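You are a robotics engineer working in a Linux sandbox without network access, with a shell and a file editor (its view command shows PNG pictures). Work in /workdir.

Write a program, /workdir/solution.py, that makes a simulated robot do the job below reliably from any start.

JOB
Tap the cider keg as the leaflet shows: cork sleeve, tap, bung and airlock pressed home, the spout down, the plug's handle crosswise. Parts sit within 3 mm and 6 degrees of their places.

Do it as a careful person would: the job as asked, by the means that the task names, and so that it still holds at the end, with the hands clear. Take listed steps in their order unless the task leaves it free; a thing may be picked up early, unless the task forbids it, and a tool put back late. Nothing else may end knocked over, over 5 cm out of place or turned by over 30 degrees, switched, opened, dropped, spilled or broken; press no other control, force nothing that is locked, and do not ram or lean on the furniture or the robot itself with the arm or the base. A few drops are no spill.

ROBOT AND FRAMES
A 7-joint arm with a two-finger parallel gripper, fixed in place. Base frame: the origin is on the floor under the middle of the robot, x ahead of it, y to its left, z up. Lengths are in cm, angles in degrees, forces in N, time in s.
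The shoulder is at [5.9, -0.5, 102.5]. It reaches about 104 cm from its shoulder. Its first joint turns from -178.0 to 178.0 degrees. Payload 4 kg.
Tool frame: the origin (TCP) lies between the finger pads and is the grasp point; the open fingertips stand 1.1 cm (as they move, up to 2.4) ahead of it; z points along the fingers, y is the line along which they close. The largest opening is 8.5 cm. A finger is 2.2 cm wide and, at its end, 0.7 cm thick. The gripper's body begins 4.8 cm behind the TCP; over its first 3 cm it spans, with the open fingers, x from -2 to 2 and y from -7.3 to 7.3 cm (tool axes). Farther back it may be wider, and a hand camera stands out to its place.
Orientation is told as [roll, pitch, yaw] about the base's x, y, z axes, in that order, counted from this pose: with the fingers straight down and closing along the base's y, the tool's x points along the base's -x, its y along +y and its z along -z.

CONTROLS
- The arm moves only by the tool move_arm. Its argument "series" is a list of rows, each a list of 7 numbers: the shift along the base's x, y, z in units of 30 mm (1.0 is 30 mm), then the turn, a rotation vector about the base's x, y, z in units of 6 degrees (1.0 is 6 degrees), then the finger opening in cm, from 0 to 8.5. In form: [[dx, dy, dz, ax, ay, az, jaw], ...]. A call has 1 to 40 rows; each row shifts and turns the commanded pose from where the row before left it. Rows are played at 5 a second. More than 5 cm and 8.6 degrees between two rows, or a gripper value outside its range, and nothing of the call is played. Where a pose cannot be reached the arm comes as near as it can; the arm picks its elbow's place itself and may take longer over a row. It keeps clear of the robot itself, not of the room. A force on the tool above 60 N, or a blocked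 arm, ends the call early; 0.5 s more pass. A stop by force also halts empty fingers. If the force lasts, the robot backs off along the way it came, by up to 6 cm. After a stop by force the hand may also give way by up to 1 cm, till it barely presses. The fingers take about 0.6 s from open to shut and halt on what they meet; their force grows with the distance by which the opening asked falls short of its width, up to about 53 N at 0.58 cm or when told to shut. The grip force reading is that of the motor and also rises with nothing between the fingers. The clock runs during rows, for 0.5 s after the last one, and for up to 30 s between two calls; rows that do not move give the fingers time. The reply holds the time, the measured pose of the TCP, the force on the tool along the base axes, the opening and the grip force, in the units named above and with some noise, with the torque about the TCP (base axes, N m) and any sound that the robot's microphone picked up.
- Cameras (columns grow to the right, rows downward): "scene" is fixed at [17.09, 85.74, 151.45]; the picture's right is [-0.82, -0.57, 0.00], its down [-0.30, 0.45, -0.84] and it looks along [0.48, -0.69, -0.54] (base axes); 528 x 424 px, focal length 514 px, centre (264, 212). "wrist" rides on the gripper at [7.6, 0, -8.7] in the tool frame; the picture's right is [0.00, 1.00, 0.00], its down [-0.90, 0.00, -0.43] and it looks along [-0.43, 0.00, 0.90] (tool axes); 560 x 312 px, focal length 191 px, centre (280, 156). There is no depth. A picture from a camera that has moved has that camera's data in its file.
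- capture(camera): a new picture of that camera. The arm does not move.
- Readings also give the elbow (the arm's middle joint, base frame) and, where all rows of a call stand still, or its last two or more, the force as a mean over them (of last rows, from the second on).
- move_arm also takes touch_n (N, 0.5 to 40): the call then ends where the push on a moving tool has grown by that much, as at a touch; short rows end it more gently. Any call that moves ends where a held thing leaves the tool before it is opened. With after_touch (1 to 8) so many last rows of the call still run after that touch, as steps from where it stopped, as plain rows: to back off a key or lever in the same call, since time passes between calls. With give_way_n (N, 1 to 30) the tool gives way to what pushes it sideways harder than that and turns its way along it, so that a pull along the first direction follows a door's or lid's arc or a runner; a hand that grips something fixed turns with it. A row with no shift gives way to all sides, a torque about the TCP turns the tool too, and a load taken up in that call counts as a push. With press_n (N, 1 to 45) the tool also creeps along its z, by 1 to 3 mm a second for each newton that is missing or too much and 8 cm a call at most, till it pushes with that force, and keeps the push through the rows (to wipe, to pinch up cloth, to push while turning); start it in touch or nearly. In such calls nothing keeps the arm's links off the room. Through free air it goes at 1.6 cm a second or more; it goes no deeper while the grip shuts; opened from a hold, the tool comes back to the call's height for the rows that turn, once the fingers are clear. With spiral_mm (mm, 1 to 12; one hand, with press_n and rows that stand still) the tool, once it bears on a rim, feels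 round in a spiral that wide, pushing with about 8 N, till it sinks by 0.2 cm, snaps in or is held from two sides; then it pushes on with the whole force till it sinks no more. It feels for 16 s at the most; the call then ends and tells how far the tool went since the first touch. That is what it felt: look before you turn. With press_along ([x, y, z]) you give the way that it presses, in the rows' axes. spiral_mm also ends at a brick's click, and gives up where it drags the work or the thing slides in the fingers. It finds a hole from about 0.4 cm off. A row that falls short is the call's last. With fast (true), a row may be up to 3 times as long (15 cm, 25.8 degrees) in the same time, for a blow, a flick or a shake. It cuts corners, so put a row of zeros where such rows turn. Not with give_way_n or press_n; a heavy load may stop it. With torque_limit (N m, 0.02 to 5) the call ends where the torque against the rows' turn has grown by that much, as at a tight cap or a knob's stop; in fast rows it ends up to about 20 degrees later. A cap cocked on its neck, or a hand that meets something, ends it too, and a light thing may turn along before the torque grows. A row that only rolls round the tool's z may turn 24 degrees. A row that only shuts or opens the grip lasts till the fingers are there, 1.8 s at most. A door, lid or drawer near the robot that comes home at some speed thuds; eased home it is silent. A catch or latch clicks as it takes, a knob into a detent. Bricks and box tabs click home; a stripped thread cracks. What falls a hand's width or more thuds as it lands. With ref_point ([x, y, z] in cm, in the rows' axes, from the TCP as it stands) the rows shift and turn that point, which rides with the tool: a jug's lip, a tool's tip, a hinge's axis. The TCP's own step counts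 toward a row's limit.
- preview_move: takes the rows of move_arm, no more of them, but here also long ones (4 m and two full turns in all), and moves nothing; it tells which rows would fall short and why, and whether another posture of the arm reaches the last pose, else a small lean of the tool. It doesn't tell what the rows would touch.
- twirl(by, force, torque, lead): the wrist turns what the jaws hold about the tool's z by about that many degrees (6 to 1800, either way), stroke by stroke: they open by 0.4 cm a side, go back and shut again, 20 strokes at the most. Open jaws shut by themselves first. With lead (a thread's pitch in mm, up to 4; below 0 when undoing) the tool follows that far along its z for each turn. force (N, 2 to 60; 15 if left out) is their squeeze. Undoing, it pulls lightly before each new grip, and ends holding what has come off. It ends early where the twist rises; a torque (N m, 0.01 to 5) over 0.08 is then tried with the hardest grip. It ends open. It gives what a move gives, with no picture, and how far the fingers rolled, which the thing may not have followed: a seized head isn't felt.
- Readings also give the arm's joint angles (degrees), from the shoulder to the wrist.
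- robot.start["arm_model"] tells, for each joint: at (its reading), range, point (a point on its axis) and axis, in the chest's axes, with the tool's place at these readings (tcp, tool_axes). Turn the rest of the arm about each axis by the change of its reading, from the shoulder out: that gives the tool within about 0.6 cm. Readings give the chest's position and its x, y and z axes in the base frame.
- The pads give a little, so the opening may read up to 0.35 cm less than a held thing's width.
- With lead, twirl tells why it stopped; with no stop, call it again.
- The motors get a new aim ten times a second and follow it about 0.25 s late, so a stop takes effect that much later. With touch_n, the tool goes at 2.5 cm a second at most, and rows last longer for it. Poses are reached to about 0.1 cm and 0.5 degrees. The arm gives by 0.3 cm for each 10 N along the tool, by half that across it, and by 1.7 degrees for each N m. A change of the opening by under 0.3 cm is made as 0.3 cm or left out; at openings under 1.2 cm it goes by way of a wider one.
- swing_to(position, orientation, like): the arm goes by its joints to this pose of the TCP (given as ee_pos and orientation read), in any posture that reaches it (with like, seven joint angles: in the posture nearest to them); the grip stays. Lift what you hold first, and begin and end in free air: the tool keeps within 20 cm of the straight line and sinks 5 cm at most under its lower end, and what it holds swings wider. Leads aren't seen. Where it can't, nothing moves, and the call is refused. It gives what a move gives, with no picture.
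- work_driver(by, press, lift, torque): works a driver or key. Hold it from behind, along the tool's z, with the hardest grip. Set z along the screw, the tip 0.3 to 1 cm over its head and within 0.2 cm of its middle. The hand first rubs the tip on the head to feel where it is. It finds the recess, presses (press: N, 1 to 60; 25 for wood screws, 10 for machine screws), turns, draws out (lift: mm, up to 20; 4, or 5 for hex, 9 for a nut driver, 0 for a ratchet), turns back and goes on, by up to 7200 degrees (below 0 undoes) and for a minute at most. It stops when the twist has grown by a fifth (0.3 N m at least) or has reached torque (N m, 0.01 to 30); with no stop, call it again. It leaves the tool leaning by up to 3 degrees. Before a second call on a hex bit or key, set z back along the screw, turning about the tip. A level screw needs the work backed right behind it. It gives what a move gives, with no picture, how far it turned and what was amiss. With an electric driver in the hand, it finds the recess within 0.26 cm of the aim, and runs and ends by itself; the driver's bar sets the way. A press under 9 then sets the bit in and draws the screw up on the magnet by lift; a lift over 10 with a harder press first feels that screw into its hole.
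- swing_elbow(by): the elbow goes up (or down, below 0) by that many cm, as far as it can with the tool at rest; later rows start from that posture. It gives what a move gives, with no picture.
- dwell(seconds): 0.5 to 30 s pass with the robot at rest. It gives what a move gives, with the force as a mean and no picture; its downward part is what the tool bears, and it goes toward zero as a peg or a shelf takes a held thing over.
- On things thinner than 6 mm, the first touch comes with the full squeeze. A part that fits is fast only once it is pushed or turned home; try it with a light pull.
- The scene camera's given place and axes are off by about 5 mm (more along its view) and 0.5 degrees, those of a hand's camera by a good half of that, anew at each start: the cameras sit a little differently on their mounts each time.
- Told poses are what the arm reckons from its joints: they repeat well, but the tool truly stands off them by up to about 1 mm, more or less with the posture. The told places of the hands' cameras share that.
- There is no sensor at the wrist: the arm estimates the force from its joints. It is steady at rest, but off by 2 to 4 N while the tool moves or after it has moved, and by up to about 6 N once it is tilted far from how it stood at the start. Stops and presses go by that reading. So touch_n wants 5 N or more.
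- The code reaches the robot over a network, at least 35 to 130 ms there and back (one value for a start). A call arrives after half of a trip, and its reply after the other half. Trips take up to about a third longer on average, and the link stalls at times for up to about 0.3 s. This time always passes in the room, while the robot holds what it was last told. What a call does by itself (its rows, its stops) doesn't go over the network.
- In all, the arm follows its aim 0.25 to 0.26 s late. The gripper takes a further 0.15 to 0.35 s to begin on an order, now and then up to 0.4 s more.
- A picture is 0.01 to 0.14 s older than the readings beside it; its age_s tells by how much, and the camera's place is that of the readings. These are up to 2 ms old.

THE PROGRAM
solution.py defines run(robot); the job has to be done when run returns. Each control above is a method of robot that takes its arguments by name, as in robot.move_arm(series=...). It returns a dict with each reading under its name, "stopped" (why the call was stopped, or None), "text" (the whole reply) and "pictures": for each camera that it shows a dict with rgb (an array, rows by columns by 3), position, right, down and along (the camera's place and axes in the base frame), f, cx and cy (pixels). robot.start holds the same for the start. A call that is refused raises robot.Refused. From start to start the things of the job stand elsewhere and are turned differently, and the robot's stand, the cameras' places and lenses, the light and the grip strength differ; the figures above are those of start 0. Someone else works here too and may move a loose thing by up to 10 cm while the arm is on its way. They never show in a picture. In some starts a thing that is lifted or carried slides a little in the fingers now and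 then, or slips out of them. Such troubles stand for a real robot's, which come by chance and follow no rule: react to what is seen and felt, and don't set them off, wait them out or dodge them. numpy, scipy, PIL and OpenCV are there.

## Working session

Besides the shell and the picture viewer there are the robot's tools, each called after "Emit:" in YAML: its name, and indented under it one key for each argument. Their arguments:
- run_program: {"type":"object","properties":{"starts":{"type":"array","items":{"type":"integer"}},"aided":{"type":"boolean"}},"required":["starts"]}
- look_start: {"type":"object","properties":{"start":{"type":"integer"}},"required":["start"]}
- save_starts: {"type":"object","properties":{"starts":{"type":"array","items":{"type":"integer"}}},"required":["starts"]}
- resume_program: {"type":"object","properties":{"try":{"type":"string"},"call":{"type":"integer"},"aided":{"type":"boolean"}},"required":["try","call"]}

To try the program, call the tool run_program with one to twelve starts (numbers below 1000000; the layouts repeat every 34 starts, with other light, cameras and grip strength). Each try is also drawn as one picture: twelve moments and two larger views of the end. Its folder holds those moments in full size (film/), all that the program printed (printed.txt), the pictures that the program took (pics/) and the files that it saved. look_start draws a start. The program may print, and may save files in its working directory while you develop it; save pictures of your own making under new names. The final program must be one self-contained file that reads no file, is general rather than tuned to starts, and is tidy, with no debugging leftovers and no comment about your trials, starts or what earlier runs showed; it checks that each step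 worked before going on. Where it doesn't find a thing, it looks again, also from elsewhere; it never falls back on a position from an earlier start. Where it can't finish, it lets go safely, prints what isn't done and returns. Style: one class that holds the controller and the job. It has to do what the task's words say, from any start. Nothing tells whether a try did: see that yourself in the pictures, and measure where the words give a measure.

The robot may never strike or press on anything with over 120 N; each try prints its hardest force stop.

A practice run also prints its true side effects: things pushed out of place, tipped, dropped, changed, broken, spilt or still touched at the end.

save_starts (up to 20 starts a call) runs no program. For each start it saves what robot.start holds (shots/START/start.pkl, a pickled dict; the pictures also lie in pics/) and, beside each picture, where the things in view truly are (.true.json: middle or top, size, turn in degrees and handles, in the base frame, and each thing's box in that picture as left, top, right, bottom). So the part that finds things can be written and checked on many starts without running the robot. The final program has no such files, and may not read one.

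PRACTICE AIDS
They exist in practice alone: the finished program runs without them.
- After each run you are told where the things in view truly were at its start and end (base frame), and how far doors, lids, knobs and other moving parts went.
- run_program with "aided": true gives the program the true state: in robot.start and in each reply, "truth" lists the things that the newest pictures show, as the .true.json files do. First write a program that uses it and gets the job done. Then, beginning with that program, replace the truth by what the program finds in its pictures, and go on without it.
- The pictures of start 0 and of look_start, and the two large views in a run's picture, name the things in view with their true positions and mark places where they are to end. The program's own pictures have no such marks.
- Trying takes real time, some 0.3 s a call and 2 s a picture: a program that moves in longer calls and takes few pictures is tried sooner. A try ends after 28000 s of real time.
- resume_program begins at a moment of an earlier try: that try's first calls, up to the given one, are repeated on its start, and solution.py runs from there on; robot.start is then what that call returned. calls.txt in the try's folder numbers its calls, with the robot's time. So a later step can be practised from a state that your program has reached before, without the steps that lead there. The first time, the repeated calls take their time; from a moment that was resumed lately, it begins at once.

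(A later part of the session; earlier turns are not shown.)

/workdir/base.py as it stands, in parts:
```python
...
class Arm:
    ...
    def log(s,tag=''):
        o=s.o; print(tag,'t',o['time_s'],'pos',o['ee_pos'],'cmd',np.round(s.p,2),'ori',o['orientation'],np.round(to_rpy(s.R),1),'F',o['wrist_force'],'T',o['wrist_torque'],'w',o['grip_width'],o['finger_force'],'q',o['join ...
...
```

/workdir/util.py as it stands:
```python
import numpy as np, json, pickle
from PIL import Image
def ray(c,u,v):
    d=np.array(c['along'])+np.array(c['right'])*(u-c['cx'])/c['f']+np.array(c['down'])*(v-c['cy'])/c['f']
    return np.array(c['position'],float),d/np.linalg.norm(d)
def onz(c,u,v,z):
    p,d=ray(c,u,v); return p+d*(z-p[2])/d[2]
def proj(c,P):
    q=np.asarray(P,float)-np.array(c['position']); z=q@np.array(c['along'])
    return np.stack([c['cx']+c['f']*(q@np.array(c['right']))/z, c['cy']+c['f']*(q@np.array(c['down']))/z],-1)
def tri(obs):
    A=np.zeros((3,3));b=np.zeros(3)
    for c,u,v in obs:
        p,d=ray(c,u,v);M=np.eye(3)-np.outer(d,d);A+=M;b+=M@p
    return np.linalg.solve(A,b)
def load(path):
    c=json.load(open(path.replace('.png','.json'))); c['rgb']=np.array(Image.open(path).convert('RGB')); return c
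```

```bash
cd /workdir; cat > t5.py <<'EOF'
import numpy as np, json, pickle, cv2
from util import *
np.set_printoptions(precision=2,suppress=True,linewidth=200)
for i in range(34):
    s=pickle.load(open(f'shots/{i}/start.pkl','rb')); out=f'{i:2d}'
    for cam in('scene','wrist'):
        c=s['pictures'][cam]; L=np.log(cv2.GaussianBlur(c['rgb'].astype(np.float32),(0,0),.7)+6)
        F=np.dstack([L[...,0]-L[...,1],L[...,2]-L[...,1],L[...,1]]); g=-(F[...,0]+F[...,1])/2
        m=(g>.08)&(F[...,0]<.12)&(F[...,2]>4); t=np.median(F[m],0); out+=f' {cam} {m.mean():.2f} {t}'
        if cam=='scene':
            T={x['name']:x for x in json.load(open(f'shots/{i}/pics/000_scene.true.json'))['things']}
            for n in('cork sleeve','wooden tap','wooden bung','tap plug','white airlock'):
                if n not in T or 'box' not in T[n]: continue
                l,tp,r,b=T[n]['box']; f=(F[tp:b,l:r]-t).reshape(-1,3)
                k=f[:,0]>.25 if 'air' not in n else (f[:,2]>.15)
                if k.sum()>5: out+=f' {n[-4:]}{np.median(f[k],0)}'
                if 'air' in n: out+=f' red{np.percentile(f[:,0],95):.2f}'
                if 'sle' in n: out+=f' brd{np.median(f[f[:,0]<.15],0)}'
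    print(out)
EOF
python3 t5.py; python3 -c "
import pickle
for c in pickle.load(open('/workdir/runs/008_start0/shots.pkl','rb')):
    print(c['tag'],c['p'],[t['centre'] for t in c['truth'] if 'bung' in t['name']])
" | sed -n 14,24p
```

```text
 0 scene 0.25 [-0.15 -0.1   4.93] eeve[ 0.4  -0.22 -0.3 ] brd[-0.03  0.36 -1.25]  tap[ 0.32 -0.35  0.03] bung[ 0.33 -0.21  0.06] plug[ 0.56 -0.16 -1.3 ] lock[0.16 0.12 0.23] red1.65 wrist 0.25 [-0.13 -0.11  5.08]
 1 scene 0.30 [-0.11 -0.12  4.95] eeve[ 0.41 -0.21 -0.43] brd[-0.04  0.37 -1.23]  tap[ 0.32 -0.33 -0.02] bung[ 0.36 -0.24 -0.17] plug[ 0.55 -0.17 -1.24] lock[0.13 0.14 0.36] red1.28 wrist 0.38 [-0.11 -0.15  4.88]
 2 scene 0.22 [-0.08 -0.14  4.87] eeve[ 0.39 -0.21 -0.3 ] brd[-0.03  0.51 -1.97]  tap[ 0.3  -0.32 -0.12] bung[ 0.34 -0.18 -0.09] plug[ 0.5  -0.14 -1.17] lock[0.12 0.14 0.3 ] red0.67 wrist 0.29 [-0.05 -0.16  5.25]
 3 scene 0.28 [-0.08 -0.21  5.03] eeve[ 0.41 -0.24 -0.43] brd[ 0.01  0.33 -1.29]  tap[ 0.29 -0.35  0.02] bung[ 0.32 -0.21 -0.08] plug[ 0.47 -0.16 -1.07] lock[0.1  0.18 0.24] red1.61 wrist 0.39 [-0.02 -0.21  4.78]
 4 scene 0.26 [-0.1  -0.17  5.01] eeve[ 0.39 -0.24 -0.19] brd[ 0.08  0.28 -1.26]  tap[ 0.31 -0.31  0.  ] bung[ 0.33 -0.19  0.01] plug[ 0.52 -0.16 -1.11] lock[0.12 0.16 0.31] red1.20 wrist 0.15 [-0.11 -0.16  4.96]
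 5 scene 0.25 [-0.13 -0.11  5.01] eeve[ 0.39 -0.22 -0.25] brd[-0.02  0.32 -1.11]  tap[ 0.32 -0.36 -0.04] bung[ 0.32 -0.21 -0.07] plug[ 0.49 -0.13 -0.95] lock[0.14 0.11 0.24] red1.22 wrist 0.34 [-0.15 -0.11  5.02]
 6 scene 0.24 [-0.05 -0.17  4.95] eeve[ 0.37 -0.19 -0.39] brd[-0.02  0.49 -1.89]  tap[ 0.29 -0.32 -0.34] bung[ 0.32 -0.19 -0.12] plug[ 0.47 -0.1  -1.42] red1.07 wrist 0.26 [-0.09 -0.16  4.94]
 7 scene 0.30 [-0.1  -0.13  4.98] eeve[ 0.36 -0.19 -0.42] brd[-0.04  0.34 -1.25]  tap[ 0.28 -0.36 -0.05] bung[ 0.29 -0.21 -0.14] plug[ 0.48 -0.15 -1.29] lock[0.08 0.16 0.32] red1.23 wrist 0.37 [-0.05 -0.17  5.06]
 8 scene 0.24 [-0.09 -0.12  5.19] eeve[ 0.35 -0.21 -0.51] brd[ 0.09  0.16 -0.84]  tap[ 0.26 -0.38 -0.24] bung[ 0.28 -0.2  -0.32] plug[ 0.44 -0.19 -0.85] lock[0.11 0.09 0.26] red0.64 wrist 0.19 [-0.05 -0.14  5.36]
 9 scene 0.29 [ 0.03 -0.22  4.94] eeve[ 0.38 -0.22 -0.33] brd[ 0.03  0.3  -0.91]  tap[ 0.32 -0.32 -0.23] bung[ 0.27 -0.21  0.14] plug[ 0.45 -0.07 -1.24] lock[0.09 0.16 0.39] red0.54 wrist 0.22 [ 0.01 -0.24  5.18]
10 scene 0.25 [-0.12 -0.11  4.95] eeve[ 0.34 -0.22 -0.18] brd[ 0.01  0.35 -1.42]  tap[ 0.28 -0.36 -0.09] bung[ 0.32 -0.23 -0.36] plug[ 0.43 -0.11 -1.  ] lock[0.11 0.12 0.26] red1.28 wrist 0.25 [-0.09 -0.11  4.98]
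11 scene 0.29 [-0.14 -0.09  5.45] eeve[ 0.37 -0.22 -0.32] brd[-0.01  0.38 -1.42]  tap[ 0.27 -0.36 -0.16] bung[ 0.28 -0.19 -0.17] plug[ 0.44 -0.07 -1.14] red1.35 wrist 0.33 [-0.07 -0.13  5.19]
12 scene 0.25 [-0.07 -0.16  5.09] eeve[ 0.38 -0.23 -0.37] brd[-0.02  0.35 -1.37]  tap[ 0.29 -0.34 -0.08] bung[ 0.29 -0.18 -0.19] plug[ 0.48 -0.16 -1.05] lock[0.12 0.13 0.26] red0.87 wrist 0.37 [-0.08 -0.16  5.12]
13 scene 0.25 [-0.02 -0.22  4.89] eeve[ 0.41 -0.2  -0.37] brd[ 0.1   0.21 -0.73]  tap[ 0.31 -0.33 -0.05] bung[ 0.32 -0.18 -0.06] plug[ 0.49 -0.16 -1.1 ] lock[0.12 0.16 0.28] red1.43 wrist 0.49 [-0.11 -0.15  5.  ]
14 scene 0.24 [-0.14 -0.13  4.96] eeve[ 0.42 -0.23 -0.2 ] brd[ 0.01  0.39 -1.46]  tap[ 0.35 -0.37  0.02] bung[ 0.38 -0.18 -0.08] plug[ 0.57 -0.22 -1.61] lock[0.13 0.15 0.44] red1.00 wrist 0.19 [-0.16 -0.11  4.86]
15 scene 0.28 [-0.13 -0.14  4.87] eeve[ 0.41 -0.21 -0.39] brd[-0.01  0.34 -1.18]  tap[ 0.33 -0.34 -0.08] bung[ 0.33 -0.2  -0.03] plug[ 0.48 -0.09 -1.28] lock[0.11 0.16 0.27] red1.59 wrist 0.21 [-0.09 -0.17  4.91]
16 scene 0.29 [-0.16 -0.12  4.94] eeve[ 0.41 -0.2  -0.13] brd[-0.03  0.39 -1.37]  tap[ 0.33 -0.31  0.07] bung[ 0.32 -0.17  0.17] plug[ 0.48 -0.08 -1.  ] lock[0.12 0.15 0.36] red0.94 wrist 0.28 [-0.12 -0.12  5.04]
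17 scene 0.29 [-0.09 -0.18  5.11] eeve[ 0.35 -0.22 -0.3 ] brd[-0.03  0.35 -1.44]  tap[ 0.28 -0.35 -0.18] bung[ 0.31 -0.24 -0.26] plug[ 0.45 -0.14 -1.01] lock[0.1  0.15 0.33] red1.20 wrist 0.33 [-0.04 -0.2   5.22]
18 scene 0.26 [-0.05 -0.2   5.07] eeve[ 0.35 -0.2  -0.2 ] brd[ 0.02  0.35 -1.34]  tap[ 0.29 -0.33 -0.16] bung[ 0.28 -0.18 -0.07] plug[ 0.42 -0.14 -0.87] lock[0.1  0.15 0.29] red1.44 wrist 0.30 [-0.05 -0.2   5.19]
19 scene 0.27 [-0.11 -0.17  4.92] eeve[ 0.4  -0.22 -0.28] brd[ 0.01  0.37 -1.31]  tap[ 0.33 -0.37 -0.03] bung[ 0.38 -0.23 -0.19] plug[ 0.5  -0.15 -1.19] lock[0.12 0.15 0.23] red1.50 wrist 0.18 [-0.08 -0.17  5.05]
20 scene 0.22 [-0.12 -0.15  4.83] eeve[ 0.45 -0.25 -0.28] brd[-0.02  0.4  -1.39]  tap[ 0.36 -0.37  0.05] bung[ 0.38 -0.21  0.05] plug[ 0.53 -0.19 -1.1 ] lock[0.14 0.14 0.39] red0.63 wrist 0.53 [-0.17 -0.14  4.78]
21 scene 0.36 [-0.12 -0.13  5.03] eeve[ 0.36 -0.19 -0.25] brd[-0.03  0.35 -1.22]  tap[ 0.29 -0.33 -0.04] bung[ 0.33 -0.23 -0.05] plug[ 0.46 -0.12 -1.02] lock[0.12 0.14 0.3 ] red0.92 wrist 0.34 [-0.04 -0.18  5.14]
22 scene 0.10 [ 0.1  -0.28  4.59] eeve[ 0.48 -0.23 -0.4 ] brd[ 0.03  0.33 -0.89]  tap[ 0.41 -0.33 -0.26] bung[ 0.4  -0.14 -0.39] plug[ 0.66 -0.1  -1.39] lock[0.04 0.11 0.34] red0.63 wrist 0.19 [-0.12 -0.11  4.99]
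23 scene 0.26 [-0.08 -0.19  4.87] eeve[ 0.4  -0.23 -0.47] brd[-0.01  0.43 -1.83]  tap[ 0.31 -0.35 -0.27] bung[ 0.34 -0.21 -0.17] plug[ 0.48 -0.22 -1.32] lock[0.08 0.19 0.33] red1.53 wrist 0.51 [-0.02 -0.23  4.93]
24 scene 0.31 [-0.09 -0.18  5.06] eeve[ 0.36 -0.19 -0.26] brd[-0.01  0.33 -1.2 ]  tap[ 0.29 -0.33 -0.03] bung[ 0.29 -0.16  0.08] plug[ 0.53 -0.28 -1.39] lock[0.11 0.17 0.35] red1.04 wrist 0.35 [-0.08 -0.16  4.97]
25 scene 0.27 [-0.15 -0.14  4.95] eeve[ 0.39 -0.21 -0.49] brd[-0.04  0.37 -1.29]  tap[ 0.33 -0.35 -0.13] bung[ 0.33 -0.19 -0.05] plug[ 0.51 -0.2  -1.21] lock[0.11 0.17 0.36] red0.97 wrist 0.22 [-0.11 -0.17  5.06]
26 scene 0.24 [-0.13 -0.19  5.04] eeve[ 0.39 -0.24 -0.24] brd[-0.01  0.33 -1.12]  tap[ 0.31 -0.37  0.02] bung[ 0.31 -0.21 -0.1 ] plug[ 0.53 -0.22 -1.17] lock[0.1  0.18 0.31] red0.69 wrist 0.34 [-0.06 -0.24  4.82]
27 scene 0.36 [-0.12 -0.13  5.05] eeve[ 0.35 -0.24 -0.15] brd[-0.03  0.3  -0.97]  tap[ 0.32 -0.34 -0.27] bung[ 0.29 -0.19  0.02] plug[ 0.55 -0.21 -1.43] lock[0.11 0.13 0.32] red1.39 wrist 0.22 [-0.09 -0.12  5.13]
28 scene 0.30 [-0.08 -0.15  4.96] eeve[ 0.38 -0.21 -0.32] brd[ 0.    0.36 -1.08]  tap[ 0.3  -0.34 -0.01] bung[ 0.33 -0.21 -0.13] plug[ 0.44 -0.12 -0.97] lock[0.12 0.15 0.32] red0.78 wrist 0.26 [-0.1  -0.17  4.95]
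29 scene 0.36 [-0.1  -0.14  5.02] eeve[ 0.42 -0.22 -0.38] brd[-0.02  0.34 -1.15]  tap[ 0.35 -0.34 -0.16] bung[ 0.34 -0.18 -0.12] plug[ 0.58 -0.23 -1.33] lock[0.11 0.17 0.2 ] red0.89 wrist 0.26 [-0.15 -0.08  5.12]
30 scene 0.28 [-0.05 -0.2   4.73] eeve[ 0.43 -0.23 -0.6 ] brd[-0.02  0.45 -1.53]  tap[ 0.33 -0.36 -0.29] bung[ 0.33 -0.23 -0.04] plug[ 0.53 -0.2  -1.09] lock[0.09 0.19 0.29] red0.53 wrist 0.53 [-0.01 -0.23  4.99]
31 scene 0.26 [-0.11 -0.14  4.94] eeve[ 0.37 -0.22 -0.23] brd[-0.05  0.38 -1.24]  tap[ 0.29 -0.34 -0.01] bung[ 0.3  -0.17  0.12] plug[ 0.53 -0.18 -1.26] lock[0.1  0.16 0.37] red1.31 wrist 0.28 [-0.12 -0.09  4.92]
32 scene 0.26 [-0.12 -0.21  4.81] eeve[ 0.44 -0.24 -0.28] brd[-0.03  0.37 -1.39]  tap[ 0.36 -0.34 -0.13] bung[ 0.38 -0.23 -0.02] plug[ 0.54 -0.17 -0.98] lock[0.12 0.19 0.45] red0.89 wrist 0.23 [-0.06 -0.24  4.94]
33 scene 0.27 [-0.03 -0.2   5.19] eeve[ 0.38 -0.21 -0.45] brd[-0.02  0.36 -1.32]  tap[ 0.29 -0.38 -0.31] bung[ 0.28 -0.23 -0.2 ] plug[ 0.52 -0.19 -0.89] lock[0.07 0.17 0.24] red0.80 wrist 0.26 [ 0.01 -0.22  5.19]
wooden tap [51.07 -1.98 90.29] [[58.7, 37.9, 75.7]]
plug [67.64 19.15 84.41] [[58.7, 37.9, 75.7]]
plug [67.7  19.21 83.49] [[58.7, 37.9, 75.7]]
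plug [52.4  -1.95 92.88] [[58.7, 37.9, 75.7]]
plug [52.42 -2.   91.17] [[58.7, 37.9, 75.7]]
plug [52.4  -2.   90.72] [[58.7, 37.9, 75.7]]
plug [52.45 -1.99 88.04] [[58.7, 37.9, 75.7]]
plug [51.03 -1.99 92.84] [[58.7, 37.9, 75.7]]
bung [ 51.14  -2.02 111.99] [[58.7, 37.9, 75.7]]
bung [58.52 37.68 82.13] [[53.4, 37.5, 75.7]]
bung [ 58.49  37.74 111.72] [[53.4, 37.5, 75.7]]
```

```bash
cd /workdir && ls && cat util.py crop.py base.py
```

```text
P.pkl
P2.pkl
P3.pkl
base.py
crop.py
fitdev.py
pics
runs
shapes.py
shots
solution.py
start0
t1.py
t2.py
t3.py
t4.py
t5.py
util.py
import numpy as np, json, pickle
from PIL import Image
def ray(c,u,v):
    d=np.array(c['along'])+np.array(c['right'])*(u-c['cx'])/c['f']+np.array(c['down'])*(v-c['cy'])/c['f']
    return np.array(c['position'],float),d/np.linalg.norm(d)
def onz(c,u,v,z):
    p,d=ray(c,u,v); return p+d*(z-p[2])/d[2]
def proj(c,P):
    q=np.asarray(P,float)-np.array(c['position']); z=q@np.array(c['along'])
    return np.stack([c['cx']+c['f']*(q@np.array(c['right']))/z, c['cy']+c['f']*(q@np.array(c['down']))/z],-1)
def tri(obs):
    A=np.zeros((3,3));b=np.zeros(3)
    for c,u,v in obs:
        p,d=ray(c,u,v);M=np.eye(3)-np.outer(d,d);A+=M;b+=M@p
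    return np.linalg.solve(A,b)
def load(path):
    c=json.load(open(path.replace('.png','.json'))); c['rgb']=np.array(Image.open(path).convert('RGB')); return c
import pickle,sys
from PIL import Image, ImageDraw
def sheet(items,out,cols=3,size=520):
    W=Image.new('RGB',(size*cols,size*((len(items)+cols-1)//cols)))
    for j,(rgb,u,v,h,tag) in enumerate(items):
        im=Image.fromarray(rgb).crop((u-h,v-h,u+h,v+h)).resize((size,size),Image.BICUBIC); ImageDraw.Draw(im).text((3,3),f'{tag} ({u},{v}) +-{h}',fill='red')
        W.paste(im,((j%cols)*size,(j//cols)*size))
    W.save(out)
import numpy as np, json, pickle
from scipy.spatial.transform import Rotation as Rot
R0=np.diag([-1.,1.,-1.])
CAM=np.array([7.6,0,-8.7])
UP=np.array([0,0,1.])
def unit(v): v=np.asarray(v,float); return v/np.linalg.norm(v)
def rpy(r,p,y): return Rot.from_euler('xyz',[r,p,y],degrees=True).as_matrix()@R0
def to_rpy(R): return Rot.from_matrix(R@R0.T).as_euler('xyz',degrees=True)
def frame(z,y):
    z=unit(z); y=unit(np.asarray(y,float)-z*np.dot(y,z)); return np.stack([np.cross(y,z),y,z],1)
def hdir(a): return np.array([np.cos(np.radians(a)),np.sin(np.radians(a)),0])
class Kin:
    def __init__(s,start):
        m=start['arm_model']; c=np.array(start['chest position'])
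        s.at=np.radians(m['at']); s.rng=np.radians(m['range']); s.pt=np.array(m['point'])+c
        s.ax=np.array(m['axis']); s.ax/=np.linalg.norm(s.ax,axis=1)[:,None]; s.tcp=np.array(m['tcp'])+c; s.Rt=np.array(m['tool_axes']).T
    def fk(s,q):
        n=len(q); R=np.tile(np.eye(3),(n,1,1)); t=np.zeros((n,3)); P=[];A=[]
        for j in range(7):
            P.append(R@s.pt[j]+t); A.append(R@s.ax[j])
            R=R@Rot.from_rotvec((q[:,j]-s.at[j])[:,None]*s.ax[j]).as_matrix()
            t=P[-1]-R@s.pt[j]
        return R@s.tcp+t,R@s.Rt,np.stack(P,1),np.stack(A,1)
    def ik(s,p,R,q,iters=40):
        q=q.copy()
        for i in range(iters):
            t,Rr,P,A=s.fk(q)
            e=np.concatenate([(p-t)/30,Rot.from_matrix(R@Rr.transpose(0,2,1)).as_rotvec()],1)
            J=np.concatenate([np.cross(A,t[:,None]-P)/30,A],2).transpose(0,2,1)
            dq=(J.transpose(0,2,1)@np.linalg.solve(J@J.transpose(0,2,1)+0.003*np.eye(6),e[...,None]))[...,0]
            dq*=np.minimum(1,0.5/np.maximum(np.abs(dq).max(1),1e-9))[:,None]
            q=(q+dq+np.pi)%(2*np.pi)-np.pi
        return q,np.linalg.norm(e,axis=1),P
    def best(s,p,R,now,n=120):
        rs=np.random.default_rng(0); az=np.arctan2(p[1],p[0]-6)
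        q=np.stack([az+rs.uniform(-1,1,n),rs.uniform(.1,1.2,n),rs.uniform(-1.2,1.2,n),rs.uniform(.6,2.2,n),rs.uniform(-2,2,n),rs.uniform(-1.8,1.8,n),rs.uniform(-3,3,n)],1)
        q[0]=now
        q,e,P=s.ik(p,R,q)
        mar=np.degrees(np.minimum(q-s.rng[:,0],s.rng[:,1]-q)).min(1)
        cost=np.abs(q-now).sum(1)*3+np.maximum(0,20-mar)*2+(P[:,3,2].max()-P[:,3,2])*1.0
        cost[(e>0.01)|(mar<2)]=1e9
        i=np.argmin(cost)
        return (q[i],mar[i]) if cost[i]<1e9 else (None,None)
class Arm:
    def __init__(s,robot):
        s.r=robot; s.take(robot.start); s.p=s.mp.copy(); s.R=s.mR.copy(); s.jaw=8.5; s.n=0; s.shots=[]
        s.k=Kin(robot.start) if 'arm_model' in robot.start else None
    def take(s,o):
        s.o=o; s.mp=np.array(o['ee_pos'],float); s.mR=rpy(*o['orientation']); s.q=np.radians(o['joint angles']); return o
    def rows(s,p,R,jaw,step=4.0,turn=8.0):
        d=np.asarray(p,float)-s.p; w=Rot.from_matrix(R@s.R.T).as_rotvec(degrees=True)
        n=max(1,int(np.ceil(max(np.linalg.norm(d)/step,np.linalg.norm(w)/turn))))
        return [[*map(float,d/n/3),*map(float,w/n/6),float(jaw)]]*n
    def go(s,p=None,R=None,jaw=None,step=4.0,turn=8.0,hold=0,keep=False,**kw):
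        p=s.p if p is None else np.asarray(p,float); R=s.R if R is None else R; jaw=s.jaw if jaw is None else jaw
        rows=s.rows(p,R,jaw,step,turn)+[[0,0,0,0,0,0,float(jaw)]]*hold
        for i in range(0,len(rows),40):
            o=s.take(s.r.move_arm(series=rows[i:i+40],**kw))
            if o['stopped']: break
        s.jaw=jaw
        if o['stopped'] or kw.get('press_n') or (not keep and np.linalg.norm(s.mp-p)>1.5): s.p=s.mp.copy(); s.R=s.mR.copy(); print('RESYNC',o['text'])
        else: s.p=p.copy(); s.R=R.copy()
        return o
    def swing(s,p,R,q=None):
        if q is None: q,mar=s.k.best(np.asarray(p,float),R,s.q)
        if q is None: print('no ik'); return None
        try: o=s.take(s.r.swing_to(position=[float(x) for x in p],orientation=[float(x) for x in to_rpy(R)],like=[float(x) for x in np.degrees(q)]))
        except s.r.Refused as e: print('refused',e); return None
        s.p=np.array(p,float); s.R=R.copy(); s.log('swing like %s'%np.round(np.degrees(q)))
        return o
    def visit(s,p,R,zs=112):
        p=np.array(p,float); q,mar=s.k.best(p,R,s.q)
        if q is None: print('no ik',p); return False
        hi=np.array([p[0],p[1],max(zs,p[2])])
        qh,e,_=s.k.ik(hi,R,q[None])
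        s.go([s.p[0],s.p[1],max(s.p[2],zs)])
        if s.swing(hi,R,qh[0]) is None: return False
        s.go(p,hold=1); return True
    def log(s,tag=''):
        o=s.o; print(tag,'t',o['time_s'],'pos',o['ee_pos'],'cmd',np.round(s.p,2),'ori',o['orientation'],np.round(to_rpy(s.R),1),'F',o['wrist_force'],'T',o['wrist_torque'],'w',o['grip_width'],o['finger_force'],'q',o['joint angles'],'stop',o['stopped'])
    def shot(s,tag=''):
        o=s.r.capture(camera='wrist'); c=dict(o['pictures']['wrist']); c.update(tag=tag,p=s.mp,R=s.mR,w=s.o['grip_width'],truth=o.get('truth')); s.shots.append(c); return c
    def save(s): pickle.dump(s.shots,open('shots.pkl','wb'))
def tilt(az,th,flip=False): return frame(np.sin(np.radians(th))*hdir(az)-np.cos(np.radians(th))*UP,hdir(az+90)*(-1 if flip else 1))
def tip(w): return 2.42-5.75+np.sqrt(5.75**2-(w/2-0.57)**2)
def truth(a,name):
    c=a.shot(name)
    for t in c['truth']:
        if name in t['name']: print('      ',t['name'],t['centre'],t['yaw'],t['tilt'])
def push(a,d,name,far=4.5,step=.25,top=50):
    for i in range(int(far/step)):
        o=a.go(a.p+d*step,hold=2,keep=True); F=np.array(o['wrist_force'])
        print('  push',np.round(a.mp,2),'lag %.2f'%((a.p-a.mp)@d),o['orientation'],F,o['wrist_torque'],o['grip_width'],o.get('heard'),o['stopped'])
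        if o.get('heard') or -F@d>top or o['stopped']: break
    truth(a,name)
    a.go(a.p-d*((a.p-a.mp)@d),hold=2,keep=True); a.log('relax')
```

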